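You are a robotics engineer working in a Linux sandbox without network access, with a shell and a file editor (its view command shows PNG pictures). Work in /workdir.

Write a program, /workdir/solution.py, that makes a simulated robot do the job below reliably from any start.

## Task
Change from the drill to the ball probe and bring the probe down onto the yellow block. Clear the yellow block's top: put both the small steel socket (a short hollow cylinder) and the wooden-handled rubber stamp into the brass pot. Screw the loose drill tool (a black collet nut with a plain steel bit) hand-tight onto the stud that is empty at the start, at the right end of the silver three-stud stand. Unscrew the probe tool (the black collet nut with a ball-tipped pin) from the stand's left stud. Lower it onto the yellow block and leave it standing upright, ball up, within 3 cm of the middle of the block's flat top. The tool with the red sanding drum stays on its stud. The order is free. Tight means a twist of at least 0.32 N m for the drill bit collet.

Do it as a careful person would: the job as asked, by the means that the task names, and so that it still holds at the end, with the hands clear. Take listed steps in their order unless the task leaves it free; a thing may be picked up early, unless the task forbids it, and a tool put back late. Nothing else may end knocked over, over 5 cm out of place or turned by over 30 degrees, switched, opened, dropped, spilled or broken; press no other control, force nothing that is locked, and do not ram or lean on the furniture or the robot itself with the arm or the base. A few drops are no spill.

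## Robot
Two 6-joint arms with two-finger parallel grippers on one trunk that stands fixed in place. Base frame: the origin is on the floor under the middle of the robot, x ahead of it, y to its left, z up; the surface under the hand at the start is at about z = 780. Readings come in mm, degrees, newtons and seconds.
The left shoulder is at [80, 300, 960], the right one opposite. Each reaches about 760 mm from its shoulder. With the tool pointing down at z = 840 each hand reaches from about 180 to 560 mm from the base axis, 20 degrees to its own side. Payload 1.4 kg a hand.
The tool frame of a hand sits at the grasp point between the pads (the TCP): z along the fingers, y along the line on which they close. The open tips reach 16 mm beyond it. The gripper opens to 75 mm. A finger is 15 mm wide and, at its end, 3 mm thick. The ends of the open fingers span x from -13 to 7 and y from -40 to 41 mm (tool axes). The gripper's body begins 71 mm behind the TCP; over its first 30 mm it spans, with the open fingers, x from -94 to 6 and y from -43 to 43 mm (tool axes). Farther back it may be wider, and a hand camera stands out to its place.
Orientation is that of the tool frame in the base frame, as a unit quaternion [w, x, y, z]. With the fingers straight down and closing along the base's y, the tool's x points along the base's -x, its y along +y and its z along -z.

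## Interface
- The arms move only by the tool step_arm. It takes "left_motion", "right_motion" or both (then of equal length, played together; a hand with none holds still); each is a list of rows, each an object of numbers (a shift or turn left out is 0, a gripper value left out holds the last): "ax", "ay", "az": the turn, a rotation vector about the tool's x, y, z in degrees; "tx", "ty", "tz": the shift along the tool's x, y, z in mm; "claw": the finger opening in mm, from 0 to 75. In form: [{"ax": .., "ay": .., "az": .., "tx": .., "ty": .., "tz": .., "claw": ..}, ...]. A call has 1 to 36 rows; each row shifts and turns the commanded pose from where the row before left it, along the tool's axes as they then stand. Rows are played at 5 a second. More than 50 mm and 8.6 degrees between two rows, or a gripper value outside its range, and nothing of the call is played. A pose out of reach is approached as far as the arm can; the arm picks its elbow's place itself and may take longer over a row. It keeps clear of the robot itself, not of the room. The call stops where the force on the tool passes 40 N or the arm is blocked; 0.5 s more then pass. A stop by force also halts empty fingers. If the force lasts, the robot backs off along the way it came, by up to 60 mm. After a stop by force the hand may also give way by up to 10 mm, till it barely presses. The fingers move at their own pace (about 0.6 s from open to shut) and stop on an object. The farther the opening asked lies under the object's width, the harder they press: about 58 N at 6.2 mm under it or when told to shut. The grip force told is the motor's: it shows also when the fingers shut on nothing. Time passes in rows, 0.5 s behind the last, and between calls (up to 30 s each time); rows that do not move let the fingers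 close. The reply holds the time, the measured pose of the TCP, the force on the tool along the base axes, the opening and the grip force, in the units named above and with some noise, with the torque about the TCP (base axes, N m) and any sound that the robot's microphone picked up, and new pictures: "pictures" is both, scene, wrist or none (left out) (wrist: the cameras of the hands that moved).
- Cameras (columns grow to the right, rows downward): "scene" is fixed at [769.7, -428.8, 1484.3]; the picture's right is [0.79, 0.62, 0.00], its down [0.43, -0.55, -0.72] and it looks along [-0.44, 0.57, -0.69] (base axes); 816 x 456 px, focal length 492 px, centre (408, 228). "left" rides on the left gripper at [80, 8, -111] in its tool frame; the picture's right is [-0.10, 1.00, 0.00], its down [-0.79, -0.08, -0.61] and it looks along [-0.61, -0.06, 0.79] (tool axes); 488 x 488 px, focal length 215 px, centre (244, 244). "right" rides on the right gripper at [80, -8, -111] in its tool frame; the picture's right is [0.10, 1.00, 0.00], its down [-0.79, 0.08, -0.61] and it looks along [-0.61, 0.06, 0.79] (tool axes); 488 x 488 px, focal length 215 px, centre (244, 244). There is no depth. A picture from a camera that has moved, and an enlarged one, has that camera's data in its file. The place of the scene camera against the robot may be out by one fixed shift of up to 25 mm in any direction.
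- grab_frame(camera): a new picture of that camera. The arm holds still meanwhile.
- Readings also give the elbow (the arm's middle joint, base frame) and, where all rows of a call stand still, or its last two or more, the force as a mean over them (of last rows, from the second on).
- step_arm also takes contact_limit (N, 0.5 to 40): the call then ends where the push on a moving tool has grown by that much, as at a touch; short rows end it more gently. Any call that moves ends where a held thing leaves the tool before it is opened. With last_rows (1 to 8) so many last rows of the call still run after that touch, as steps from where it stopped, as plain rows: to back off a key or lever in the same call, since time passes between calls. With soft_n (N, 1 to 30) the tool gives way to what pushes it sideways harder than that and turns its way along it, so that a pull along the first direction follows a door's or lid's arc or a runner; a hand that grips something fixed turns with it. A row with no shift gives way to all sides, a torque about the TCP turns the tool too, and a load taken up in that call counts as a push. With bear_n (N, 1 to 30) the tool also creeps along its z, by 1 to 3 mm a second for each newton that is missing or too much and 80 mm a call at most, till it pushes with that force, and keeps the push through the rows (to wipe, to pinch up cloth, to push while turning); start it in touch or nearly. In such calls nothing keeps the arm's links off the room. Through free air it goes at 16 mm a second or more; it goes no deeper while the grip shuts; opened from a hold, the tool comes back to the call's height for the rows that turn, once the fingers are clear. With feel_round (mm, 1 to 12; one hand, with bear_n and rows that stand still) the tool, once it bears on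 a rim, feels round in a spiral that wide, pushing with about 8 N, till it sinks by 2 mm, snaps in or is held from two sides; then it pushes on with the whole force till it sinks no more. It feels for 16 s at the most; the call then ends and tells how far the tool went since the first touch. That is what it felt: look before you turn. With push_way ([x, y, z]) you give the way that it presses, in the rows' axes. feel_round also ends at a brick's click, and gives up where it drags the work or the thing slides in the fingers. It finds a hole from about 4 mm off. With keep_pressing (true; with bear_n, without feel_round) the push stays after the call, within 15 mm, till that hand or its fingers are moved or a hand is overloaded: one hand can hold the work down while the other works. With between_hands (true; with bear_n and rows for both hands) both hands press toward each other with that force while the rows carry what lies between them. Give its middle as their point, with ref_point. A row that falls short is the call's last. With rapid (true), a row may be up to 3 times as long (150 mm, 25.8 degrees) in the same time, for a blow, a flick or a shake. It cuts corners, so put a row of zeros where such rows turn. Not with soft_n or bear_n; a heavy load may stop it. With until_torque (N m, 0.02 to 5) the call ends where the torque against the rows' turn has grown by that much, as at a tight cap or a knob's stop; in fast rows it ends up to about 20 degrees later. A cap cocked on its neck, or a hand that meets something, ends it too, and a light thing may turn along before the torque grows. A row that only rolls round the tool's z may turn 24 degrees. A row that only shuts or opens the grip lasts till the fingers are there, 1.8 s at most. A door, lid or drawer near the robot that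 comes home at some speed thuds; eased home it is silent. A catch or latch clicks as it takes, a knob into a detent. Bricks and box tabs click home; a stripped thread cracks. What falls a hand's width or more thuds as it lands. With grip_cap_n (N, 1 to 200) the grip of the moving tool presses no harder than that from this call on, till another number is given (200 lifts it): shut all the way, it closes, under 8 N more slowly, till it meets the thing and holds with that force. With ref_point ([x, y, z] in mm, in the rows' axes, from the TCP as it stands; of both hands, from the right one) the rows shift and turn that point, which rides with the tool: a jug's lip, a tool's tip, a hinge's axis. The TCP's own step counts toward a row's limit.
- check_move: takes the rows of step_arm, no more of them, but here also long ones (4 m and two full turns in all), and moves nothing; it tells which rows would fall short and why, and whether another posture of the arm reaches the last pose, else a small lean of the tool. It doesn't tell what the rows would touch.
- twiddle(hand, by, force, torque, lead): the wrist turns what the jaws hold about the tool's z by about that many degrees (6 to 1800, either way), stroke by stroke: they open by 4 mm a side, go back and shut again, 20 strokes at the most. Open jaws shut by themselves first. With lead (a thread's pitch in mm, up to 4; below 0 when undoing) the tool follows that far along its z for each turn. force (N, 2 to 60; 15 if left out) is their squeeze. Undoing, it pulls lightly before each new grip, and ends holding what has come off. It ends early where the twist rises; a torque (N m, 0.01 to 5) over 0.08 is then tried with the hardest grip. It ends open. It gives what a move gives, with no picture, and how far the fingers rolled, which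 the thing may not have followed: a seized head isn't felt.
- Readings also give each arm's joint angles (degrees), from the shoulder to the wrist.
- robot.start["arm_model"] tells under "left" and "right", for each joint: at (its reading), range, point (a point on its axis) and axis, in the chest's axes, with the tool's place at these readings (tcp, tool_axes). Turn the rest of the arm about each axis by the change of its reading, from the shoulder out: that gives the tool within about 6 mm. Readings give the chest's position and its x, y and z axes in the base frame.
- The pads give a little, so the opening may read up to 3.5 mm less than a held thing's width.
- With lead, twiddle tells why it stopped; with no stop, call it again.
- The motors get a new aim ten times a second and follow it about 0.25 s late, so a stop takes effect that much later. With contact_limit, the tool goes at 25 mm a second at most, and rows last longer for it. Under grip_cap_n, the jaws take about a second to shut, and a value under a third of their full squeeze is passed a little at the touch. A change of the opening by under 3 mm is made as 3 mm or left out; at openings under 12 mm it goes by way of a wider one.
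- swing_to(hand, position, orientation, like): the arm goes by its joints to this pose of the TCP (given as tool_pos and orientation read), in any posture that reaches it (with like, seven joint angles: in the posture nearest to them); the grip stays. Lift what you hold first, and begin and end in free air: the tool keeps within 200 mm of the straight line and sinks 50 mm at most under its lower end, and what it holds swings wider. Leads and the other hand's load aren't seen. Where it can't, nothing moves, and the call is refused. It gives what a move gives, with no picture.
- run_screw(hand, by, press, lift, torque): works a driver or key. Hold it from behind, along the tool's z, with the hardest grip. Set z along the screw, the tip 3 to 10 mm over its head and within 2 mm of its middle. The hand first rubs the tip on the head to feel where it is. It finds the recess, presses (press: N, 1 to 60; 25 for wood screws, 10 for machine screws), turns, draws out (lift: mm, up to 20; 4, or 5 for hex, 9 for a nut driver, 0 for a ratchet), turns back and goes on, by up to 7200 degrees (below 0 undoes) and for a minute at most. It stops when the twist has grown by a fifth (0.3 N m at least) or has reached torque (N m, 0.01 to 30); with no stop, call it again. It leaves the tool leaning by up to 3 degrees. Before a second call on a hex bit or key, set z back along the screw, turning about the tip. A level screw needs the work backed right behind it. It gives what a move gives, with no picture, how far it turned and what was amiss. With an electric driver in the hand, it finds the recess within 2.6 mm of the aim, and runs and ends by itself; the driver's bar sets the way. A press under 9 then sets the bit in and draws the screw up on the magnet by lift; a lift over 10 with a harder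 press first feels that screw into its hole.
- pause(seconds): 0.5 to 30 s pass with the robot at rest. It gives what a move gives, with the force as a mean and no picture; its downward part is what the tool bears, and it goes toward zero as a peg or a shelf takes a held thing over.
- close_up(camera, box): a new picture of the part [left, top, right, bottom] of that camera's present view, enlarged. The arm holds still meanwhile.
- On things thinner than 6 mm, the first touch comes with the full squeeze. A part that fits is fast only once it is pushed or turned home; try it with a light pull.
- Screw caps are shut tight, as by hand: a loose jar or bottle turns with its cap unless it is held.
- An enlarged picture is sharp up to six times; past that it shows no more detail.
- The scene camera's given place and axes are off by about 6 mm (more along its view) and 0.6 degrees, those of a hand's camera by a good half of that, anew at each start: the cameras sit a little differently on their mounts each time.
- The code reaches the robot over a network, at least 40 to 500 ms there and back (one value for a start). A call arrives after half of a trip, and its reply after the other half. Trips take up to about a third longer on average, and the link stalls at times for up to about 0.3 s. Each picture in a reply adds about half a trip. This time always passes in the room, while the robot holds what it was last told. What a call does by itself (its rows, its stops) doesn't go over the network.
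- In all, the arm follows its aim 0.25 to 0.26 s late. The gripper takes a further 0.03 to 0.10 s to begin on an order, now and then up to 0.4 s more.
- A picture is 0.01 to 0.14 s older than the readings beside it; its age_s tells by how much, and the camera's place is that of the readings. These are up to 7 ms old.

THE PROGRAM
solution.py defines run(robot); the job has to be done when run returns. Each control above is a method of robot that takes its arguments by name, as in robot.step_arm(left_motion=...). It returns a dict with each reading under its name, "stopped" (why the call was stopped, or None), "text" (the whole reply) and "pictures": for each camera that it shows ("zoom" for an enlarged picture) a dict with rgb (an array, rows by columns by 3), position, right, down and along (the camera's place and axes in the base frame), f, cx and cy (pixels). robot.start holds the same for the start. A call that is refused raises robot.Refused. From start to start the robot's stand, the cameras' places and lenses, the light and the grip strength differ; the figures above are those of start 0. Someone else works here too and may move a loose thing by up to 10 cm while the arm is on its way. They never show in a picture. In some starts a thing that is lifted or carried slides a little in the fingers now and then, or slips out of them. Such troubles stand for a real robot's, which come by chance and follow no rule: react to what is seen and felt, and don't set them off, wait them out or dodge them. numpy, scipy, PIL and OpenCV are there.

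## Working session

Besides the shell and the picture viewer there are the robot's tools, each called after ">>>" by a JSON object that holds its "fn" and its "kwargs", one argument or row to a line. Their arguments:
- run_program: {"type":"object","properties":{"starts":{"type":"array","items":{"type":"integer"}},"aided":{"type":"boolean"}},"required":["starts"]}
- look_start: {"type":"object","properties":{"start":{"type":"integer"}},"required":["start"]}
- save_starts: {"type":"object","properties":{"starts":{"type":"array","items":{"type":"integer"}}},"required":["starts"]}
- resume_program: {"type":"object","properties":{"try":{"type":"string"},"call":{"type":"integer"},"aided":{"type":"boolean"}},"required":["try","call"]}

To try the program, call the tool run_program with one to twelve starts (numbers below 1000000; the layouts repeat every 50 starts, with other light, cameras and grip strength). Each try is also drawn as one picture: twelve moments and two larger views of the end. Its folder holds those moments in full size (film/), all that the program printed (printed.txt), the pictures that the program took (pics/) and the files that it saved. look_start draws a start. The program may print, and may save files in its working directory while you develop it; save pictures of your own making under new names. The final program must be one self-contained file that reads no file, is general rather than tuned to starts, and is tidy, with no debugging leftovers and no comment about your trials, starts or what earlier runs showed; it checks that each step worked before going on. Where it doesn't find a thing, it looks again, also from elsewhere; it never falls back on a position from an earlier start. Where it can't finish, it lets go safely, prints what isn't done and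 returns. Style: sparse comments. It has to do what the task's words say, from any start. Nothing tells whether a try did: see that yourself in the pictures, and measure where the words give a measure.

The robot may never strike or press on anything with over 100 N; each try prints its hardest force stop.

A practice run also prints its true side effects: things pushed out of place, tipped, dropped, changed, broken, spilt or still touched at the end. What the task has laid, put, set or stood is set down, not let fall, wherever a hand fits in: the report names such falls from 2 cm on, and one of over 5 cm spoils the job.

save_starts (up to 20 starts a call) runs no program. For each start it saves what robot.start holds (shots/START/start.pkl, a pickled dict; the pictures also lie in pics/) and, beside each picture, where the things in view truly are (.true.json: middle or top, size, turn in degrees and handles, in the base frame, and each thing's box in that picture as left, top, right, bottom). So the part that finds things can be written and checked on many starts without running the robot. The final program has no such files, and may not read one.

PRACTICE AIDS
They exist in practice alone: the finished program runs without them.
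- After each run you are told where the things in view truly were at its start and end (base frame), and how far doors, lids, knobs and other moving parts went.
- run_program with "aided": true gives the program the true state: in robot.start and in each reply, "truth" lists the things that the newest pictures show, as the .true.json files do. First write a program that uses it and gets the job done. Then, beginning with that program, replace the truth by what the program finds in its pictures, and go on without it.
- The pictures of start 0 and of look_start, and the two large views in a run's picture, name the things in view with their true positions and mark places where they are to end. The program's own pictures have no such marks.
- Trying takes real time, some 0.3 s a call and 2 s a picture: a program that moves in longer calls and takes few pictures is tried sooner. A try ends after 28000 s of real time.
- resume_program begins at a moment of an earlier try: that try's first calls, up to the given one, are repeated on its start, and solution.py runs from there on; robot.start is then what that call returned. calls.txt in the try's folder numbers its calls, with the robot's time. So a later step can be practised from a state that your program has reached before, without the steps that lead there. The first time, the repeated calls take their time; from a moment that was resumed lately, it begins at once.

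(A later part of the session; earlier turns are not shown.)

>>> {"fn": "run_program", "kwargs": {
  "starts": [90,91,92,93,100,102,103,105,107,108,121,126]
}}

```text
start 90: the program ran to its end; ended at 611 s after 373 calls; force stops 0; side effects: none; picture: runs/038_start90/film.png
truly, at the start (base frame, mm): socket middle [630.0, 144.0, 852.0], turned -90.0 degrees; brass oil pot middle [650.0, -120.0, 820.0], turned -90.0 degrees; rubber stamp middle [630.0, 78.0, 872.0], turned -90.0 degrees; right collet stud middle [450.0, -5.0, 809.0], turned -90.0 degrees; left collet stud middle [450.0, 165.0, 809.0], turned -90.0 degrees; ball probe collet middle [450.0, 165.0, 853.0], turned -90.0 degrees; yellow block top top [630.0, 110.0, 835.0], turned 0.0 degrees; sanding block middle [430.0, 480.0, 795.0], turned -80.0 degrees; sanding drum collet middle [450.0, 80.0, 853.0], turned -90.0 degrees; drill bit collet middle [540.0, -110.0, 817.0], turned -90.0 degrees; small yellow block middle [628.0, 110.0, 813.0], turned 0.0 degrees; index card middle [560.0, 640.0, 781.0], turned -95.0 degrees; molded cover middle [730.0, 570.0, 797.0], turned -86.0 degrees
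truly, at the end (base frame, mm): socket middle [678.0, -114.0, 798.0], turned -126.0 degrees; brass oil pot middle [655.0, -120.0, 820.0], turned -89.0 degrees; rubber stamp middle [642.0, -124.0, 841.0], turned -105.0 degrees; right collet stud middle [450.0, -5.0, 809.0], turned -90.0 degrees; left collet stud middle [450.0, 165.0, 809.0], turned -90.0 degrees; ball probe collet middle [636.0, 111.0, 873.0], turned -94.0 degrees; yellow block top top [630.0, 110.0, 835.0], turned 0.0 degrees; sanding block middle [430.0, 480.0, 795.0], turned -80.0 degrees; sanding drum collet middle [450.0, 80.0, 853.0], turned -90.0 degrees; drill bit collet middle [450.0, -5.0, 853.0], turned -18.0 degrees

start 91: the program ran to its end; ended at 584 s after 368 calls; force stops 0; side effects: none; picture: runs/038_start91/film.png
truly, at the start (base frame, mm): socket middle [630.0, 194.0, 852.0], turned -90.0 degrees; brass oil pot middle [650.0, -70.0, 820.0], turned -90.0 degrees; rubber stamp middle [630.0, 128.0, 872.0], turned -90.0 degrees; right collet stud middle [450.0, 45.0, 809.0], turned -90.0 degrees; left collet stud middle [450.0, 215.0, 809.0], turned -90.0 degrees; ball probe collet middle [450.0, 215.0, 853.0], turned -90.0 degrees; yellow block top top [630.0, 160.0, 835.0], turned 0.0 degrees; sanding drum collet middle [450.0, 130.0, 853.0], turned -90.0 degrees; sanding block middle [430.0, 530.0, 795.0], turned -80.0 degrees; small yellow block middle [628.0, 160.0, 813.0], turned 0.0 degrees; drill bit collet middle [540.0, -60.0, 817.0], turned -90.0 degrees; sponge middle [430.0, 680.0, 796.0]; index card middle [560.0, 690.0, 781.0], turned -95.0 degrees
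truly, at the end (base frame, mm): socket middle [675.0, -64.0, 798.0], turned -143.0 degrees; brass oil pot middle [655.0, -69.0, 820.0], turned -90.0 degrees; rubber stamp middle [642.0, -73.0, 843.0], turned -108.0 degrees; right collet stud middle [450.0, 45.0, 809.0], turned -90.0 degrees; left collet stud middle [450.0, 215.0, 809.0], turned -90.0 degrees; ball probe collet middle [638.0, 156.0, 873.0], turned -85.0 degrees; yellow block top top [630.0, 160.0, 835.0], turned 0.0 degrees; sanding block middle [430.0, 530.0, 795.0], turned -80.0 degrees; sanding drum collet middle [450.0, 130.0, 853.0], turned -90.0 degrees; drill bit collet middle [450.0, 45.0, 853.0], turned -15.0 degrees; sponge middle [430.0, 680.0, 796.0]; small yellow block middle [628.0, 160.0, 813.0], turned 0.0 degrees

start 92: the program ran to its end; ended at 650 s after 378 calls; force stops 0; side effects: none; picture: runs/038_start92/film.png
truly, at the start (base frame, mm): socket middle [630.0, 144.0, 852.0], turned -90.0 degrees; brass oil pot middle [650.0, -120.0, 820.0], turned -90.0 degrees; rubber stamp middle [630.0, 78.0, 872.0], turned -90.0 degrees; right collet stud middle [450.0, -5.0, 809.0], turned -90.0 degrees; left collet stud middle [450.0, 165.0, 809.0], turned -90.0 degrees; ball probe collet middle [450.0, 165.0, 853.0], turned -90.0 degrees; yellow block top top [630.0, 110.0, 835.0], turned 0.0 degrees; sanding block middle [430.0, 480.0, 795.0], turned -80.0 degrees; sanding drum collet middle [450.0, 80.0, 853.0], turned -90.0 degrees; drill bit collet middle [540.0, -110.0, 817.0], turned -90.0 degrees; small yellow block middle [628.0, 110.0, 813.0], turned 0.0 degrees; index card middle [560.0, 640.0, 781.0], turned -95.0 degrees; molded cover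 middle [730.0, 570.0, 797.0], turned -86.0 degrees
truly, at the end (base frame, mm): socket middle [681.0, -112.0, 798.0], turned -140.0 degrees; brass oil pot middle [659.0, -118.0, 820.0], turned -89.0 degrees; rubber stamp middle [646.0, -121.0, 841.0], turned -105.0 degrees; right collet stud middle [450.0, -5.0, 809.0], turned -90.0 degrees; left collet stud middle [450.0, 165.0, 809.0], turned -90.0 degrees; ball probe collet middle [636.0, 113.0, 873.0], turned -86.0 degrees; yellow block top top [630.0, 110.0, 835.0], turned 0.0 degrees; sanding drum collet middle [450.0, 80.0, 853.0], turned -90.0 degrees; drill bit collet middle [450.0, -5.0, 853.0], turned -10.0 degrees; small yellow block middle [628.0, 110.0, 813.0], turned 0.0 degrees

start 93: the program ran to its end; ended at 580 s after 372 calls; force stops 0; side effects: none; picture: runs/038_start93/film.png
truly, at the start (base frame, mm): socket middle [630.0, 144.0, 852.0], turned -90.0 degrees; brass oil pot middle [650.0, -120.0, 820.0], turned -90.0 degrees; rubber stamp middle [630.0, 78.0, 872.0], turned -90.0 degrees; right collet stud middle [450.0, -5.0, 809.0], turned -90.0 degrees; left collet stud middle [450.0, 165.0, 809.0], turned -90.0 degrees; ball probe collet middle [450.0, 165.0, 853.0], turned -90.0 degrees; yellow block top top [630.0, 110.0, 835.0], turned 0.0 degrees; sanding block middle [430.0, 480.0, 795.0], turned -80.0 degrees; sanding drum collet middle [450.0, 80.0, 853.0], turned -90.0 degrees; drill bit collet middle [540.0, -110.0, 817.0], turned -90.0 degrees; small yellow block middle [628.0, 110.0, 813.0], turned 0.0 degrees; sponge middle [430.0, 630.0, 796.0]; index card middle [560.0, 640.0, 781.0], turned -95.0 degrees; molded cover middle [730.0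, 570.0, 797.0], turned -86.0 degrees; plastic offcut middle [825.0, 350.0, 786.0], turned -90.0 degrees
truly, at the end (base frame, mm): socket middle [674.0, -114.0, 798.0], turned -130.0 degrees; brass oil pot middle [651.0, -121.0, 820.0], turned -89.0 degrees; rubber stamp middle [638.0, -125.0, 841.0], turned -107.0 degrees; right collet stud middle [450.0, -5.0, 809.0], turned -90.0 degrees; left collet stud middle [450.0, 165.0, 809.0], turned -90.0 degrees; ball probe collet middle [635.0, 113.0, 873.0], turned -85.0 degrees; yellow block top top [630.0, 110.0, 835.0], turned 0.0 degrees; sanding block middle [430.0, 480.0, 795.0], turned -80.0 degrees; sanding drum collet middle [450.0, 80.0, 853.0], turned -90.0 degrees; sponge middle [430.0, 630.0, 796.0]; drill bit collet middle [450.0, -5.0, 853.0], turned -17.0 degrees; index card middle [560.0, 640.0, 781.0], turned -95.0 degrees; small yellow block middle [628.0, 110.0, 813.0], turned 0.0 degrees

start 100: the program ran to its end; ended at 604 s after 385 calls; force stops 0; side effects: none; picture: runs/038_start100/film.png
truly, at the start (base frame, mm): socket middle [580.0, 144.0, 852.0], turned -90.0 degrees; brass oil pot middle [600.0, -120.0, 820.0], turned -90.0 degrees; rubber stamp middle [580.0, 78.0, 872.0], turned -90.0 degrees; right collet stud middle [400.0, -5.0, 809.0], turned -90.0 degrees; left collet stud middle [400.0, 165.0, 809.0], turned -90.0 degrees; ball probe collet middle [400.0, 165.0, 853.0], turned -90.0 degrees; yellow block top top [580.0, 110.0, 835.0], turned 0.0 degrees; sanding block middle [380.0, 480.0, 795.0], turned -80.0 degrees; sanding drum collet middle [400.0, 80.0, 853.0], turned -90.0 degrees; drill bit collet middle [490.0, -110.0,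 817.0], turned -90.0 degrees; small yellow block middle [578.0, 110.0, 813.0], turned 0.0 degrees; sponge middle [380.0, 630.0, 796.0]; index card middle [510.0, 640.0, 781.0], turned -95.0 degrees; molded cover middle [680.0, 570.0, 797.0], turned -86.0 degrees; scrap tin middle [800.0, 350.0, 818.0], turned -90.0 degrees
truly, at the end (base frame, mm): socket middle [628.0, -114.0, 798.0], turned -102.0 degrees; brass oil pot middle [605.0, -120.0, 820.0], turned -89.0 degrees; rubber stamp middle [592.0, -123.0, 842.0], turned -108.0 degrees; right collet stud middle [400.0, -5.0, 809.0], turned -90.0 degrees; left collet stud middle [400.0, 165.0, 809.0], turned -90.0 degrees; ball probe collet middle [584.0, 111.0, 873.0], turned -87.0 degrees; yellow block top top [580.0, 110.0, 835.0], turned 0.0 degrees; sanding block middle [380.0, 480.0, 795.0], turned -80.0 degrees; sanding drum collet middle [400.0, 80.0, 853.0], turned -90.0 degrees; sponge middle [380.0, 630.0, 796.0]; drill bit collet middle [400.0, -5.0, 853.0], turned -15.0 degrees; index card middle [510.0, 640.0, 781.0], turned -95.0 degrees; small yellow block middle [578.0, 110.0, 813.0], turned 0.0 degrees

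start 102: the program ran to its end; ended at 661 s after 351 calls; force stops 0; side effects: none; picture: runs/038_start102/film.png
truly, at the start (base frame, mm): socket middle [630.0, 94.0, 852.0], turned -90.0 degrees; brass oil pot middle [650.0, -170.0, 820.0], turned -90.0 degrees; rubber stamp middle [630.0, 28.0, 872.0], turned -90.0 degrees; right collet stud middle [450.0, -55.0, 809.0], turned -90.0 degrees; left collet stud middle [450.0, 115.0, 809.0], turned -90.0 degrees; ball probe collet middle [450.0, 115.0, 853.0], turned -90.0 degrees; yellow block top top [630.0, 60.0, 835.0], turned 0.0 degrees; sanding block middle [430.0, 430.0, 795.0], turned -80.0 degrees; drill bit collet middle [540.0, -160.0, 817.0], turned -90.0 degrees; sanding drum collet middle [450.0, 30.0, 853.0], turned -90.0 degrees; sponge middle [430.0, 580.0, 796.0]; small yellow block middle [628.0, 60.0, 813.0], turned 0.0 degrees; index card middle [560.0, 590.0, 781.0], turned -95.0 degrees; molded cover middle [730.0, 520.0, 797.0], turned -86.0 degrees; plastic offcut middle [825.0, 300.0, 786.0], turned -90.0 degrees; marker pen middle [400.0, 730.0, 789.0], turned -85.0 degrees
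truly, at the end (base frame, mm): socket middle [677.0, -166.0, 798.0], turned -113.0 degrees; brass oil pot middle [655.0, -169.0, 820.0], turned -90.0 degrees; rubber stamp middle [642.0, -172.0, 842.0], turned -109.0 degrees; right collet stud middle [450.0, -55.0, 809.0], turned -90.0 degrees; left collet stud middle [450.0, 115.0, 809.0], turned -90.0 degrees; ball probe collet middle [639.0, 59.0, 873.0], turned -95.0 degrees; yellow block top top [630.0, 60.0, 835.0], turned 0.0 degrees; sanding block middle [430.0, 430.0, 795.0], turned -80.0 degrees; sponge middle [430.0, 580.0, 796.0]; drill bit collet middle [450.0, -55.0, 853.0], turned -14.0 degrees; sanding drum collet middle [450.0, 30.0, 853.0], turned -90.0 degrees; index card middle [560.0, 590.0, 781.0], turned -95.0 degrees; marker pen middle [400.0, 730.0, 789.0], turned -85.0 degrees

start 103: the program ran to its end; ended at 781 s after 429 calls; force stops 0; side effects: none; picture: runs/038_start103/film.png
truly, at the start (base frame, mm): socket middle [630.0, 194.0, 852.0], turned -90.0 degrees; brass oil pot middle [650.0, -70.0, 820.0], turned -90.0 degrees; rubber stamp middle [630.0, 128.0, 872.0], turned -90.0 degrees; right collet stud middle [450.0, 45.0, 809.0], turned -90.0 degrees; left collet stud middle [450.0, 215.0, 809.0], turned -90.0 degrees; ball probe collet middle [450.0, 215.0, 853.0], turned -90.0 degrees; yellow block top top [630.0, 160.0, 835.0], turned 0.0 degrees; sanding drum collet middle [450.0, 130.0, 853.0], turned -90.0 degrees; sanding block middle [430.0, 530.0, 795.0], turned -80.0 degrees; small yellow block middle [628.0, 160.0, 813.0], turned 0.0 degrees; drill bit collet middle [540.0, -60.0, 817.0], turned -90.0 degrees; sponge middle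 [430.0, 680.0, 796.0]; index card middle [560.0, 690.0, 781.0], turned -95.0 degrees
truly, at the end (base frame, mm): socket middle [677.0, -64.0, 798.0], turned -149.0 degrees; brass oil pot middle [655.0, -69.0, 820.0], turned -89.0 degrees; rubber stamp middle [643.0, -72.0, 842.0], turned -110.0 degrees; right collet stud middle [450.0, 45.0, 809.0], turned -90.0 degrees; left collet stud middle [450.0, 215.0, 809.0], turned -90.0 degrees; ball probe collet middle [635.0, 160.0, 873.0], turned -76.0 degrees; yellow block top top [630.0, 160.0, 835.0], turned 0.0 degrees; sanding block middle [430.0, 530.0, 795.0], turned -80.0 degrees; sanding drum collet middle [450.0, 130.0, 853.0], turned -90.0 degrees; drill bit collet middle [450.0, 45.0, 853.0], turned -17.0 degrees; sponge middle [430.0, 680.0, 796.0]; small yellow block middle [628.0, 160.0, 813.0], turned 0.0 degrees

start 105: the program ran to its end; ended at 645 s after 369 calls; force stops 0; side effects: none; picture: runs/038_start105/film.png
truly, at the start (base frame, mm): socket middle [580.0, 144.0, 852.0], turned -90.0 degrees; brass oil pot middle [600.0, -120.0, 820.0], turned -90.0 degrees; rubber stamp middle [580.0, 78.0, 872.0], turned -90.0 degrees; right collet stud middle [400.0, -5.0, 809.0], turned -90.0 degrees; left collet stud middle [400.0, 165.0, 809.0], turned -90.0 degrees; ball probe collet middle [400.0, 165.0, 853.0], turned -90.0 degrees; sanding block middle [380.0, 480.0, 795.0], turned -80.0 degrees; sanding drum collet middle [400.0, 80.0, 853.0], turned -90.0 degrees; drill bit collet middle [490.0, -110.0, 817.0], turned -90.0 degrees; small yellow block middle [578.0, 110.0, 813.0], turned 0.0 degrees; sponge middle [380.0, 630.0, 796.0]; index card middle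 [510.0, 640.0, 781.0], turned -95.0 degrees; molded cover middle [680.0, 570.0, 797.0], turned -86.0 degrees; scrap tin middle [800.0, 350.0, 818.0], turned -90.0 degrees
truly, at the end (base frame, mm): socket middle [630.0, -112.0, 798.0], turned -88.0 degrees; brass oil pot middle [608.0, -120.0, 820.0], turned -91.0 degrees; rubber stamp middle [595.0, -121.0, 842.0], turned -106.0 degrees; right collet stud middle [400.0, -5.0, 809.0], turned -90.0 degrees; left collet stud middle [400.0, 165.0, 809.0], turned -90.0 degrees; ball probe collet middle [585.0, 111.0, 873.0], turned -88.0 degrees; yellow block top top [580.0, 110.0, 835.0], turned 0.0 degrees; sanding block middle [380.0, 480.0, 795.0], turned -80.0 degrees; sanding drum collet middle [400.0, 80.0, 853.0], turned -90.0 degrees; sponge middle [380.0, 630.0, 796.0]; index card middle [510.0, 640.0, 781.0], turned -95.0 degrees; drill bit collet middle [400.0, -5.0, 853.0], turned -18.0 degrees; small yellow block middle [578.0, 110.0, 813.0], turned 0.0 degrees

start 107: the program ran to its end; ended at 661 s after 361 calls; force stops 0; side effects: none; picture: runs/038_start107/film.png
truly, at the start (base frame, mm): socket middle [630.0, 94.0, 852.0], turned -90.0 degrees; brass oil pot middle [650.0, -170.0, 820.0], turned -90.0 degrees; rubber stamp middle [630.0, 28.0, 872.0], turned -90.0 degrees; right collet stud middle [450.0, -55.0, 809.0], turned -90.0 degrees; left collet stud middle [450.0, 115.0, 809.0], turned -90.0 degrees; ball probe collet middle [450.0, 115.0, 853.0], turned -90.0 degrees; yellow block top top [630.0, 60.0, 835.0], turned 0.0 degrees; sanding block middle [430.0, 430.0, 795.0], turned -80.0 degrees; drill bit collet middle [540.0, -160.0, 817.0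], turned -90.0 degrees; sanding drum collet middle [450.0, 30.0, 853.0], turned -90.0 degrees; sponge middle [430.0, 580.0, 796.0]; small yellow block middle [628.0, 60.0, 813.0], turned 0.0 degrees; index card middle [560.0, 590.0, 781.0], turned -95.0 degrees; molded cover middle [730.0, 520.0, 797.0], turned -86.0 degrees
truly, at the end (base frame, mm): socket middle [646.0, -166.0, 792.0], turned -117.0 degrees; brass oil pot middle [656.0, -171.0, 820.0], turned -87.0 degrees; rubber stamp middle [654.0, -171.0, 843.0], turned -107.0 degrees; right collet stud middle [450.0, -55.0, 809.0], turned -90.0 degrees; left collet stud middle [450.0, 115.0, 809.0], turned -90.0 degrees; ball probe collet middle [637.0, 61.0, 873.0], turned -96.0 degrees; yellow block top top [630.0, 60.0, 835.0], turned 0.0 degrees; sanding block middle [430.0, 430.0, 795.0], turned -80.0 degrees; drill bit collet middle [450.0, -55.0, 853.0], turned -7.0 degrees; sanding drum collet middle [450.0, 30.0, 853.0], turned -90.0 degrees

start 108: the program ran to its end; ended at 771 s after 513 calls; force stops 0; side effects: none; picture: runs/038_start108/film.png
truly, at the start (base frame, mm): socket middle [630.0, 194.0, 852.0], turned -90.0 degrees; brass oil pot middle [650.0, -70.0, 820.0], turned -90.0 degrees; rubber stamp middle [630.0, 128.0, 872.0], turned -90.0 degrees; right collet stud middle [450.0, 45.0, 809.0], turned -90.0 degrees; left collet stud middle [450.0, 215.0, 809.0], turned -90.0 degrees; ball probe collet middle [450.0, 215.0, 853.0], turned -90.0 degrees; sanding drum collet middle [450.0, 130.0, 853.0], turned -90.0 degrees; sanding block middle [430.0, 530.0, 795.0], turned -80.0 degrees; small yellow block middle [628.0, 160.0, 813.0], turned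 0.0 degrees; drill bit collet middle [540.0, -60.0, 817.0], turned -90.0 degrees; sponge middle [430.0, 680.0, 796.0]; index card middle [560.0, 690.0, 781.0], turned -95.0 degrees
truly, at the end (base frame, mm): socket middle [676.0, -65.0, 792.0], turned 13.0 degrees; brass oil pot middle [659.0, -70.0, 820.0], turned -89.0 degrees; rubber stamp middle [653.0, -70.0, 837.0], turned -113.0 degrees; right collet stud middle [450.0, 45.0, 809.0], turned -90.0 degrees; left collet stud middle [450.0, 215.0, 809.0], turned -90.0 degrees; ball probe collet middle [638.0, 163.0, 873.0], turned -98.0 degrees; yellow block top top [630.0, 160.0, 835.0], turned 0.0 degrees; sanding block middle [430.0, 530.0, 795.0], turned -80.0 degrees; sanding drum collet middle [450.0, 130.0, 853.0], turned -90.0 degrees; drill bit collet middle [450.0, 45.0, 853.0], turned -11.0 degrees; sponge middle [430.0, 680.0, 796.0]; small yellow block middle [629.0, 160.0, 813.0], turned 0.0 degrees

start 121: the program ran to its end; ended at 609 s after 394 calls; force stops 0; side effects: none; picture: runs/038_start121/film.png
truly, at the start (base frame, mm): socket middle [680.0, 144.0, 852.0], turned -90.0 degrees; brass oil pot middle [700.0, -120.0, 820.0], turned -90.0 degrees; rubber stamp middle [680.0, 78.0, 872.0], turned -90.0 degrees; right collet stud middle [500.0, -5.0, 809.0], turned -90.0 degrees; left collet stud middle [500.0, 165.0, 809.0], turned -90.0 degrees; ball probe collet middle [500.0, 165.0, 853.0], turned -90.0 degrees; yellow block top top [680.0, 110.0, 835.0], turned 0.0 degrees; sanding block middle [480.0, 480.0, 795.0], turned -80.0 degrees; sanding drum collet middle [500.0, 80.0, 853.0], turned -90.0 degrees; drill bit collet middle [590.0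, -110.0, 817.0], turned -90.0 degrees; small yellow block middle [678.0, 110.0, 813.0], turned 0.0 degrees; index card middle [610.0, 640.0, 781.0], turned -95.0 degrees
truly, at the end (base frame, mm): socket middle [729.0, -113.0, 798.0], turned -122.0 degrees; brass oil pot middle [705.0, -121.0, 820.0], turned -90.0 degrees; rubber stamp middle [693.0, -125.0, 841.0], turned -135.0 degrees; right collet stud middle [500.0, -5.0, 809.0], turned -90.0 degrees; left collet stud middle [500.0, 165.0, 809.0], turned -90.0 degrees; ball probe collet middle [691.0, 111.0, 873.0], turned -97.0 degrees; yellow block top top [680.0, 110.0, 835.0], turned 0.0 degrees; sanding drum collet middle [500.0, 80.0, 853.0], turned -90.0 degrees; drill bit collet middle [500.0, -5.0, 853.0], turned -18.0 degrees

start 126: the program ran to its end; ended at 658 s after 450 calls; force stops 0; side effects: none; picture: runs/038_start126/film.png
truly, at the start (base frame, mm): socket middle [680.0, 144.0, 852.0], turned -90.0 degrees; brass oil pot middle [700.0, -120.0, 820.0], turned -90.0 degrees; rubber stamp middle [680.0, 78.0, 872.0], turned -90.0 degrees; right collet stud middle [500.0, -5.0, 809.0], turned -90.0 degrees; ball probe collet middle [500.0, 165.0, 853.0], turned -90.0 degrees; yellow block top top [680.0, 110.0, 835.0], turned 0.0 degrees; sanding block middle [480.0, 480.0, 795.0], turned -80.0 degrees; sanding drum collet middle [500.0, 80.0, 853.0], turned -90.0 degrees; drill bit collet middle [590.0, -110.0, 817.0], turned -90.0 degrees; small yellow block middle [678.0, 110.0, 813.0], turned 0.0 degrees; sponge middle [480.0, 630.0, 796.0]; index card middle [610.0, 640.0, 781.0], turned -95.0 degrees
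truly, at the end (base frame, mm): socket middle [720.0, -129.0, 792.0], turned 27.0 degrees; brass oil pot middle [707.0, -121.0, 820.0], turned -91.0 degrees; rubber stamp middle [707.0, -121.0, 845.0], turned -158.0 degrees; right collet stud middle [500.0, -5.0, 809.0], turned -90.0 degrees; left collet stud middle [500.0, 165.0, 809.0], turned -90.0 degrees; ball probe collet middle [688.0, 105.0, 872.0], turned -96.0 degrees; yellow block top top [680.0, 110.0, 835.0], turned 0.0 degrees; sanding block middle [480.0, 480.0, 795.0], turned -80.0 degrees; sanding drum collet middle [500.0, 80.0, 853.0], turned -90.0 degrees; sponge middle [480.0, 630.0, 796.0]; drill bit collet middle [500.0, -5.0, 853.0], turned -26.0 degrees
```

```bash
cd /workdir; grep -E "^X!|^X~|BUG" runs/038_start*/log.txt | grep -vE "X! (pick|carry|pass_over)" | cut -c6-150 | sed 's/.log.txt//'; cat runs/038_start*/printed.txt; cat dev/twist.py; cd dev; python twist.py 038
```

```text
038_start105:X~ expect 8.0 of 14.0 sink pick
038_start105:X~ expect 15.0 of 22.0 settle put_in_pot
038_start108:X~ expect 7.3 of 14.0 sink pick
038_start108:X! put_in_pot: the fingers missed the socket
038_start108:X! put_in_pot: the socket was not where it had been
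038_start108:X! put_in_pot: the fingers missed the socket
038_start108:X! put_in_pot: the left arm does not reach [652. 170. 867.]
038_start108:X~ expect 18.1 of 14.0 sink pick
038_start108:X! put_in_pot: the left hand is held back
038_start126:X! put_in_pot: the socket slipped out of the fingers
038_start126:X~ expect 14.2 of 22.0 settle pick
038_start91:X~ expect 11.4 of 22.0 settle put_in_pot
038_start91:X~ expect 11.4 of 14.0 sink pick
import sys,glob,re,numpy as np
for f in sorted(glob.glob(f'/workdir/runs/{sys.argv[1]}_start*/log.txt')):
    L=open(f).read().split('\n'); mz=lambda l: float(re.search(r'M=\[[^,]+, [^,]+, ([^\]]+)\]',l)[1])
    free=[mz(l) for l in L if 'until_torque' in l and 'STOP' not in l]
    end=max(i for i,l in enumerate(L) if l.startswith('X< tighten')); start=max(i for i,l in enumerate(L[:end]) if l.startswith('X> tighten'))
    t=[mz(l) for l in L[start+1:end] if l.startswith('#')]
    print(f.split('/')[-2],'free strokes',len(free),'median %.2f max %.2f'%(np.median(free),max(free)),'tighten',t,'net >= %.2f'%(min(t[-2:])-max(free)))
038_start100 free strokes 11 median 0.11 max 0.14 tighten [0.35, 0.38, 0.43, 0.49, 0.59, 0.65, 0.7] net >= 0.51
038_start102 free strokes 11 median 0.11 max 0.15 tighten [0.41, 0.42, 0.62, 0.51, 0.65, 0.65] net >= 0.50
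038_start103 free strokes 12 median 0.10 max 0.12 tighten [0.38, 0.49, 0.55, 0.52, 0.56, 0.63, 0.64] net >= 0.51
038_start105 free strokes 11 median 0.11 max 0.15 tighten [0.35, 0.46, 0.47, 0.61, 0.58, 0.63, 0.57, 0.93, 1.11] net >= 0.78
038_start107 free strokes 11 median 0.10 max 0.14 tighten [0.39, 0.44, 0.56, 0.52, 0.64, 0.65] net >= 0.50
038_start108 free strokes 11 median 0.10 max 0.14 tighten [0.42, 0.45, 0.54, 0.56, 0.61, 0.7, 0.67] net >= 0.53
038_start121 free strokes 11 median 0.11 max 0.13 tighten [0.37, 0.49, 0.46, 0.57, 0.61, 0.68, 0.65] net >= 0.52
038_start126 free strokes 11 median 0.10 max 0.15 tighten [0.33, 0.35, 0.47, 0.46, 0.54, 0.59, 0.6, 0.64, 0.56, 0.78, 0.87] net >= 0.63
038_start90 free strokes 11 median 0.10 max 0.16 tighten [0.37, 0.45, 0.6, 0.6, 0.65, 0.61, 0.68, 0.98] net >= 0.52
038_start91 free strokes 11 median 0.12 max 0.15 tighten [0.34, 0.38, 0.49, 0.52, 0.55, 0.66, 0.66] net >= 0.51
038_start92 free strokes 11 median 0.11 max 0.13 tighten [0.4, 0.39, 0.48, 0.49, 0.56, 0.56, 0.68, 0.66] net >= 0.53
038_start93 free strokes 11 median 0.11 max 0.13 tighten [0.32, 0.41, 0.43, 0.51, 0.61, 0.54, 0.68, 0.66] net >= 0.53
```

```bash
cd /workdir; sed -n '/^X> put_in_pot socket/,$p' runs/038_start108/log.txt | grep -vE "close_up|X> (search|carry|pass_over)|X! (carry|pass_over|pick)|pause" | cut -c1-135 | head -150
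```

```text
X> put_in_pot socket
X> pick socket
#133 t=232.5 step_arm r n=19   p=[283.0, -357.7, 979.6] F=[3.3, -0.2, 2.0] M=[0.05, 0.03, 0.05] w=59.8 g=0.1
#134 t=236.1 step_arm l n=15 [39.8]  p=[635.3, 208.6, 876.0] F=[8.1, -1.3, 1.6] M=[0.0, 0.11, 0.0] w=40.1 g=0.0
   detect[32] socket [639.4 188.3 825. ] [ 5.1  2.6 -0.1] share 0.85 0.4s
#138 t=239.4 step_arm l n=3   p=[633.7, 196.1, 881.8] F=[-14.4, 3.7, -0.5] M=[-0.03, -0.06, -0.02] w=40.1 g=0.0
#139 t=240.6 step_arm l n=3   p=[611.5, 200.8, 848.8] F=[-8.7, 2.2, 0.5] M=[0.0, 0.03, 0.0] w=40.1 g=0.1
#140 t=241.4 step_arm l n=1   p=[621.6, 198.6, 847.5] F=[-8.3, 2.0, -0.1] M=[-0.02, 0.03, -0.02] w=40.1 g=0.1
#141 t=242.1 step_arm l n=1   p=[623.7, 197.7, 847.0] F=[-4.1, 0.5, -1.1] M=[0.06, -0.03, -0.05] w=40.1 g=0.2
   detect[33] socket [645.1 177.9 828.2] [ 5.4  2.9 -0.1] share 0.52 0.3s
#143 t=243.7 step_arm l n=3   p=[628.6, 189.6, 846.9] F=[5.2, -0.4, 3.6] M=[-0.02, 0.05, -0.06] w=39.8 g=0.0
#144 t=244.5 step_arm l n=1   p=[629.1, 188.9, 846.4] F=[-6.9, 2.2, 4.3] M=[-0.18, -0.01, -0.08] w=39.8 g=0.0
#145 t=245.3 step_arm l n=1   p=[629.9, 188.7, 846.2] F=[-2.6, 0.8, 5.2] M=[-0.02, 0.03, -0.08] w=40.1 g=0.0
#146 t=246.2 step_arm l n=1   p=[630.6, 188.2, 845.0] F=[-8.6, 2.9, 6.6] M=[-0.07, -0.05, -0.06] w=40.1 g=0.1
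#147 t=247.0 step_arm l n=1   p=[632.0, 187.5, 845.3] F=[0.9, 0.7, 7.4] M=[-0.06, -0.01, -0.04] w=40.1 g=0.0
X~ expect 7.3 of 14.0 sink pick
#148 t=248.2 step_arm l n=2 [0.0]  p=[634.6, 186.5, 845.0] F=[-3.1, 0.7, 6.4] M=[-0.02, 0.03, -0.05] w=27.5 g=59.3
#149 t=249.3 step_arm l n=2 [35.8]  p=[635.3, 185.9, 844.7] F=[-3.3, 0.6, 5.8] M=[0.04, 0.02, -0.04] w=35.4 g=0.3
X! put_in_pot: the fingers missed the socket
X> back_off
#150 t=251.3 step_arm l n=7   p=[615.6, 191.4, 876.4] F=[-7.6, 2.0, -3.3] M=[0.03, -0.13, 0.04] w=35.4 g=0.1
X> put_in_pot socket
   detect[34] socket [589.  287.5 780. ] [ 0.  -0.1  0. ] share 0.16 0.2s
   detect[35] socket [640.2 183.2 832.1] [ 4.4  1.7 -0. ] share 0.38 0.4s
   detect[36] socket lying [593.5 290.3 780. ] [   0.4    0.3 -119.4] share 0.05 0.2s
   detect[37] socket lying [656.6 175.9 831.4] [  4.4   5.6 -79.8] share 0.62 1.0s
   detect[38] socket lying [648.2 176.4 839.5] [  4.9   5.2 -92.4] share 0.90 0.2s
   detect[39] socket [644.4 172.1 828.5] [ 4.9  2.4 -0. ] share 0.48 0.3s
#156 t=259.0 step_arm l n=14   p=[278.4, 361.0, 980.2] F=[3.1, -0.6, 1.4] M=[0.06, -0.03, 0.05] w=35.4 g=0.2
   detect[40] socket lying [649.4 180.6 831.2] [   2.8    6.8 -123.3] share 0.43 0.2s
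   detect[41] socket [493.4 239.3 780. ] [-0.   0.3  0. ] share 0.39 0.3s
   detect[42] socket [643.9 180.8 832.2] [ 4.7  1.4 -0. ] share 0.70 0.3s
   detect[43] socket lying [703.   29.5 780. ] [ 0.7 -1.4 43.3] share 0.46 1.2s
   detect[44] socket lying [672.5  66.4 822.4] [ 4.5  0.5 37.7] share 0.27 1.0s
   detect[45] socket [643.4 172.3 839.4] [4.4 1.1 0. ] share 0.66 0.2s
   detect[46] socket lying [704.1  34.7 773.9] [ 1.8 -3.2 42.3] share 0.47 0.2s
#161 t=267.7 step_arm r n=17   p=[486.6, 56.6, 994.2] F=[-9.7, -7.9, -4.8] M=[-0.02, -0.1, 0.03] w=59.8 g=0.1
   detect[47] socket lying [650.3 183.3 825.8] [  7.1   5.8 -68.5] share 0.35 0.3s
   detect[48] socket [637.  187.8 826.2] [4.4 1.1 0. ] share 0.25 0.2s
   detect[49] socket share 0.00 0.3s
   detect[50] socket [629.2 181.1 832.5] [ 4.5  1.2 -0. ] share 0.40 0.3s
   detect[51] socket lying share 0.00 2.2s
   detect[52] socket lying [645.4 186.3 832.3] [ 1.1  1.4 80.1] share 0.81 1.1s
   detect[53] socket lying [637.8 179.4 837.8] [-1.   4.5 75.9] share 0.85 0.2s
   detect[54] socket [637.1 187.7 825.8] [4.8 1.2 0. ] share 0.28 0.2s
   detect[55] socket [678.  119.3 833.6] [ 4.6  1.4 -0. ] share 0.24 0.3s
   detect[56] socket [626.9 165.5 831.1] [ 4.6  1.4 -0. ] share 0.31 0.3s
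#169 t=276.8 step_arm r n=6   p=[453.7, 150.6, 930.6] F=[2.2, 3.5, 0.8] M=[-0.13, 0.08, 0.08] w=59.8 g=0.1
   detect[57] socket lying [647.5 184.8 838.4] [  9.9   9.7 -67.8] share 0.81 0.2s
   detect[58] socket lying [646.2 182.8 838.6] [ 4.6 -1.  83.7] share 0.79 0.2s
   detect[59] socket [640.8 178.9 831.7] [ 4.2  1.3 -0. ] share 0.42 0.2s
X> pick socket
#173 t=289.5 step_arm r n=21   p=[280.9, -357.4, 975.4] F=[2.5, 0.6, 1.2] M=[-0.09, -0.02, -0.1] w=59.8 g=0.1
#174 t=293.1 step_arm l n=15 [46.0]  p=[640.9, 194.6, 876.4] F=[-8.2, 3.9, 1.0] M=[-0.05, 0.05, -0.04] w=46.2 g=0.0
   detect[60] socket lying [646.3 176.5 838.1] [  4.4   5.9 -92.4] share 0.87 0.4s
X! put_in_pot: the socket was not where it had been
X> back_off
#176 t=295.2 step_arm l n=5   p=[643.8, 193.1, 912.2] F=[8.3, -1.9, 1.3] M=[-0.03, 0.01, -0.06] w=46.2 g=0.0
X> put_in_pot socket
X> pick socket
#177 t=304.9 step_arm l n=10 [46.0]  p=[628.2, 192.1, 886.5] F=[3.3, 0.3, 0.4] M=[0.03, 0.06, 0.07] w=46.2 g=0.0
   detect[61] socket lying [642.9 178.1 840.2] [  3.3   4.3 -95.1] share 0.95 0.3s
#179 t=306.5 step_arm l n=3   p=[624.3, 192.4, 862.2] F=[-6.8, 0.7, 0.4] M=[0.04, 0.02, 0.06] w=46.2 g=0.0
   detect[62] socket lying [642.2 179.6 839.9] [  4.3   4.8 -92.6] share 0.99 0.2s
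#181 t=308.0 step_arm l n=3   p=[622.5, 193.8, 845.9] F=[9.6, -0.1, -0.9] M=[-0.03, 0.1, -0.1] w=46.2 g=0.1
#182 t=309.4 step_arm l n=2 [0.0]  p=[622.7, 193.4, 846.2] F=[5.1, -0.1, 0.0] M=[-0.05, 0.03, -0.05] w=11.9 g=59.2
#183 t=310.6 step_arm l n=2 [42.0]  p=[622.8, 193.4, 846.3] F=[4.1, 0.2, -0.6] M=[-0.04, 0.03, 0.0] w=42.2 g=0.1
X! put_in_pot: the fingers missed the socket
X> back_off
#184 t=312.5 step_arm l n=7   p=[622.9, 193.3, 897.8] F=[-2.8, 0.8, -1.5] M=[0.01, -0.06, -0.05] w=42.2 g=0.1
X> let_go
X> put_in_pot socket
   detect[63] socket share 0.00 0.2s
   detect[64] socket [645.5  83.3 823.7] [4.4 1.1 0. ] share 0.44 0.5s
   detect[65] socket lying [530.8 130.6 780. ] [ 0.3 -0.8 42.8] share 0.07 0.4s
   detect[66] socket lying share 0.00 1.3s
   detect[67] socket [645.9  81.  831.6] [ 4.1  1.5 -0. ] share 0.44 0.3s
   detect[68] socket [661.6 158.2 824.2] [4.5 0.5 0. ] share 0.42 0.3s
#188 t=319.6 step_arm l n=14   p=[278.3, 360.2, 979.1] F=[4.3, 0.6, 2.4] M=[-0.06, -0.01, -0.01] w=42.2 g=0.0
   detect[69] socket [493.5 239.5 780. ] [-0.   0.1  0. ] share 0.31 0.5s
   detect[70] socket [715.6 123.7 825.8] [ 4.5  1.2 -0. ] share 0.19 0.5s
   detect[71] socket lying [708.4  34.7 780. ] [ 0.3 -0.7 43.9] share 0.44 1.8s
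   detect[72] socket lying [660.   54.6 821.7] [ 4.9 -0.5 51.3] share 0.26 1.3s
   detect[73] socket lying [703.7  34.4 773.7] [ 0.8 -1.9 43.1] share 0.47 0.3s
   detect[74] socket lying [703.  28. 780.] [ 0.  -0.3 43.8] share 0.48 0.3s
#192 t=329.2 step_arm r n=17   p=[472.3, 61.6, 997.0] F=[-9.8, -8.9, -5.5] M=[0.01, 0.0, 0.12] w=59.8 g=0.0
   detect[75] socket [469.2 196.5 780. ] [-0. -0.  0.] share 0.16 0.4s
   detect[76] socket [645.2 164.3 830.6] [ 4.7  1.2 -0. ] share 0.47 0.4s
   detect[77] socket lying share 0.00 2.7s
   detect[78] socket lying [658.5 180.2 831.5] [  4.9   3.4 -39.6] share 0.81 1.5s
   detect[79] socket lying [650.  173.1 837.3] [  4.    0.7 -45.1] share 0.86 0.3s
   detect[80] socket [656.3 171.4 822.6] [ 4.2  1.3 -0. ] share 0.32 0.4s
   detect[81] socket [628.8 163.8 833.2] [3.5 0.6 0. ] share 0.31 0.3s
#197 t=338.4 step_arm r n=6   p=[417.8, 150.8, 971.7] F=[5.9, 8.2, 2.5] M=[-0.05, 0.1, 0.11] w=59.8 g=0.1
   detect[82] socket lying [652.2 170.8 839.5] [  4.9   2.7 -42. ] share 0.95 0.3s
X> pick socket
#201 t=350.9 step_arm r n=21   p=[281.1, -356.7, 979.2] F=[2.1, 0.2, 2.1] M=[-0.04, -0.04, -0.05] w=59.8 g=0.3
#202 t=354.7 step_arm l n=16 [46.0]  p=[658.1, 192.4, 877.4] F=[5.7, 0.9, 1.8] M=[0.04, 0.14, 0.1] w=45.9 g=0.2
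   detect[83] socket lying [655.4 165.4 839.3] [  4.6   2.8 -44.9] share 0.91 0.4s
#206 t=358.0 step_arm l n=3   p=[642.2, 182.1, 858.8] F=[14.2, 1.0, -0.9] M=[0.03, 0.08, 0.1] w=45.9 g=0.1
   detect[84] socket lying [654.3 154.1 838.1] [  2.9   2.2 -68.2] share 0.93 0.3s
X! put_in_pot: the left arm does not reach [652. 170. 867.]
X> back_off
#208 t=360.3 step_arm l n=7   p=[645.2, 181.2, 910.8] F=[8.0, 0.9, 1.3] M=[0.05, -0.06, 0.02] w=45.9 g=0.2
X> let_go
X> put_in_pot socket
X> pick socket
#209 t=368.9 step_arm l n=4 [46.0]  p=[636.8, 168.8, 880.2] F=[13.6, -1.4, -0.1] M=[-0.06, 0.05, -0.08] w=45.9 g=0.0
   detect[85] socket lying [654.3 166.3 839.4] [  3.9   3.3 -44.7] share 0.91 0.4s
#211 t=371.1 step_arm l n=5   p=[633.2, 180.7, 860.7] F=[-0.1, 0.5, -1.2] M=[-0.04, 0.0, -0.05] w=45.9 g=0.1
   detect[86] socket lying [653.9 167.2 838.7] [  3.9   3.3 -43. ] share 0.99 0.2s
#213 t=372.6 step_arm l n=3   p=[635.9, 179.3, 855.2] F=[0.9, 0.4, 2.7] M=[0.03, 0.04, -0.1] w=45.9 g=0.1
#214 t=373.4 step_arm l n=1   p=[639.7, 178.5, 854.9] F=[1.2, 0.0, 2.3] M=[0.01, 0.07, -0.03] w=45.9 g=0.1
#215 t=374.2 step_arm l n=1   p=[641.6, 178.5, 854.1] F=[-3.2, 0.2, 4.8] M=[-0.02, 0.1, -0.02] w=45.9 g=0.0
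#216 t=374.9 step_arm l n=1   p=[644.8, 177.3, 853.9] F=[0.5, 0.0, 3.5] M=[-0.01, 0.02, 0.01] w=45.9 g=0.1
#217 t=375.7 step_arm l n=1   p=[648.1, 176.4, 853.0] F=[0.2, -0.4, 4.7] M=[-0.02, 0.02, 0.01] w=45.9 g=0.1
X~ expect 18.1 of 14.0 sink pick
X! put_in_pot: the left hand is held back
X> back_off
#218 t=377.7 step_arm l n=7   p=[639.6, 177.5, 886.3] F=[-2.9, 0.9, -2.7] M=[-0.09, -0.07, -0.02] w=45.9 g=0.2
X> let_go
X> put_in_pot socket
X> pick socket
#219 t=385.4 step_arm l n=5 [46.0]  p=[639.0, 182.9, 888.8] F=[-15.5, 1.5, -1.3] M=[0.07, -0.1, 0.04] w=45.9 g=0.1
   detect[87] socket lying [654.7 169.2 839.5] [  4.    3.8 -44.6] share 0.89 0.3s
#223 t=388.4 step_arm l n=3   p=[637.4, 184.2, 866.9] F=[-0.4, -0.5, 1.0] M=[0.06, 0.08, 0.05] w=45.9 g=0.0
#224 t=389.2 step_arm l n=1   p=[636.7, 184.8, 856.0] F=[-1.6, -0.5, 0.4] M=[0.04, 0.13, 0.09] w=45.9 g=0.1
#225 t=389.9 step_arm l n=1   p=[639.8, 183.8, 857.7] F=[6.8, -0.7, 0.2] M=[-0.01, 0.06, 0.05] w=45.9 g=0.1
#226 t=390.7 step_arm l n=1   p=[638.5, 184.8, 857.0] F=[-0.9, 0.6, -1.8] M=[-0.01, -0.05, 0.02] w=45.9 g=0.2
   detect[88] socket lying [655.5 169.3 839.7] [  3.8   3.6 -44.5] share 0.94 0.2s
#228 t=392.1 step_arm l n=2   p=[639.5, 185.5, 852.7] F=[-5.9, -0.5, -0.1] M=[0.08, -0.05, 0.09] w=45.9 g=0.0
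#229 t=392.9 step_arm l n=1   p=[638.7, 185.7, 850.3] F=[2.4, -1.0, 0.9] M=[0.02, 0.09, 0.01] w=45.9 g=0.1
#230 t=393.7 step_arm l n=1   p=[640.3, 184.8, 848.9] F=[-3.8, -0.3, 2.4] M=[0.04, 0.08, -0.04] w=45.9 g=0.0
#231 t=394.4 step_arm l n=1   p=[641.4, 185.3, 847.9] F=[-3.1, 0.2, 1.5] M=[0.02, 0.08, -0.03] w=45.9 g=0.0
#232 t=395.2 step_arm l n=1   p=[640.7, 185.3, 844.9] F=[6.0, -0.9, 1.5] M=[0.03, 0.07, 0.01] w=45.9 g=0.1
#233 t=396.4 step_arm l n=2 [0.0]  p=[640.4, 185.4, 841.8] F=[2.5, -0.5, 2.8] M=[0.07, 0.07, 0.04] w=18.4 g=58.8
#234 t=397.8 step_arm l n=4   p=[638.7, 185.9, 854.4] F=[0.4, -1.5, -2.5] M=[0.0, -0.01, 0.05] w=18.4 g=58.6
   fit[89] socket [ 5.8 -0.9 20.3] [  -6.5 -132.1    1.6] moved [-0.2  0.9  1.9  0.3 -1.6 -0.1] share 0.93
X> set_down
#236 t=401.9 step_arm l n=15   p=[567.8, 87.0, 857.6] F=[-1.6, 0.5, 0.5] M=[0.02, 0.07, 0.03] w=18.4 g=59.2
   fit[90] socket [ 5.8 -0.9 20.4] [  -6.4 -132.1    1.6] moved [0.  0.1 0.1 0.1 0.  0. ] share 0.94
#240 t=404.4 step_arm l n=2   p=[578.4, 83.2, 856.5] F=[-5.2, 1.4, 0.7] M=[0.04, 0.03, -0.03] w=18.4 g=58.8
#241 t=405.2 step_arm l n=1   p=[575.3, 83.7, 847.4] F=[5.3, -1.3, 0.6] M=[0.02, 0.1, -0.05] w=18.4 g=59.0
#242 t=406.0 step_arm l n=1   p=[574.6, 84.7, 842.1] F=[-1.2, -0.1, 1.1] M=[0.04, 0.05, 0.0] w=18.4 g=58.9
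#243 t=406.7 step_arm l n=1   p=[573.8, 84.6, 837.6] F=[1.0, -0.4, 1.0] M=[0.03, 0.07, 0.0] w=18.4 g=59.1
#244 t=407.5 step_arm l n=1   p=[574.9, 85.2, 833.8] F=[-5.1, 1.7, 1.9] M=[0.06, -0.04, 0.02] w=18.4 g=58.9
#245 t=408.3 step_arm l n=1   p=[576.3, 84.3, 832.6] F=[-1.4, 0.6, 2.5] M=[0.05, 0.08, 0.04] w=18.4 g=59.1
#246 t=409.1 step_arm l n=1   p=[578.0, 83.8, 832.4] F=[0.0, -0.1, 2.4] M=[0.07, 0.12, 0.01] w=18.4 g=59.2
#247 t=409.8 step_arm l n=1   p=[580.5, 82.8, 831.9] F=[1.5, -1.0, 2.6] M=[0.06, 0.05, 0.01] w=18.4 g=59.1
#248 t=410.6 step_arm l n=1   p=[582.2, 81.8, 831.4] F=[-1.4, 0.5, 3.7] M=[0.07, 0.03, 0.0] w=18.4 g=58.9
```

```bash
cd /workdir; ls; ls src dev; wc -l src/*.py dev/core.py; cat solution.py; ls runs | tail -20
```

```text
dev
pics
runs
shots
solution.py
src
src_020
src_024
src_026
src_027
src_033
src_038
start0
summ.py
dev:
__pycache__
band.py
build.sh
cap.py
cap2.py
cmdtrack.py
col.py
core.py
core_020.py
core_024.py
core_025.py
core_026.py
core_027.py
core_038.py
cover.py
cover2.py
cover3.py
cover4.py
cover5.py
cover6.py
dbg.py
e1.py
e2.py
e3.py
ed.py
err.py
err2.py
ev.py
exp_screw.py
fake.py
faults.py
final_028.py
fing.py
fing2.py
fr.py
geo.py
grab.py
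kin.py
lib0.py
line.npy
mk.py
mont.py
moved.py
p.py
plan.py
replay.py
ring2.py
ringdbg.py
scen.py
shp.py
slips.py
sol_dev.py
sol_fault.py
sol_res.py
st48.pkl
state.py
svload.py
t1.py
t10.py
t2.py
t3.py
t4.py
t5.py
t6.py
t7.py
t8.py
t9.py
twist.py
unscr.py
vis0.py
walk.py

src:
a_geom.py
b_vision.py
c_arm.py
d_cell.py
e_job.py
   328 src/a_geom.py
   215 src/b_vision.py
   303 src/c_arm.py
   247 src/d_cell.py
   607 src/e_job.py
  1700 dev/core.py
  3400 total
import sys; sys.path.insert(0,'/workdir/dev')
from dbg import *
import core
run=wrap_run(core.run)
033_start86
033_start87
033_start88
033_start89
034_start0
035_start89
036_start111
037_start87
038_start100
038_start102
038_start103
038_start105
038_start107
038_start108
038_start121
038_start126
038_start90
038_start91
038_start92
038_start93
```

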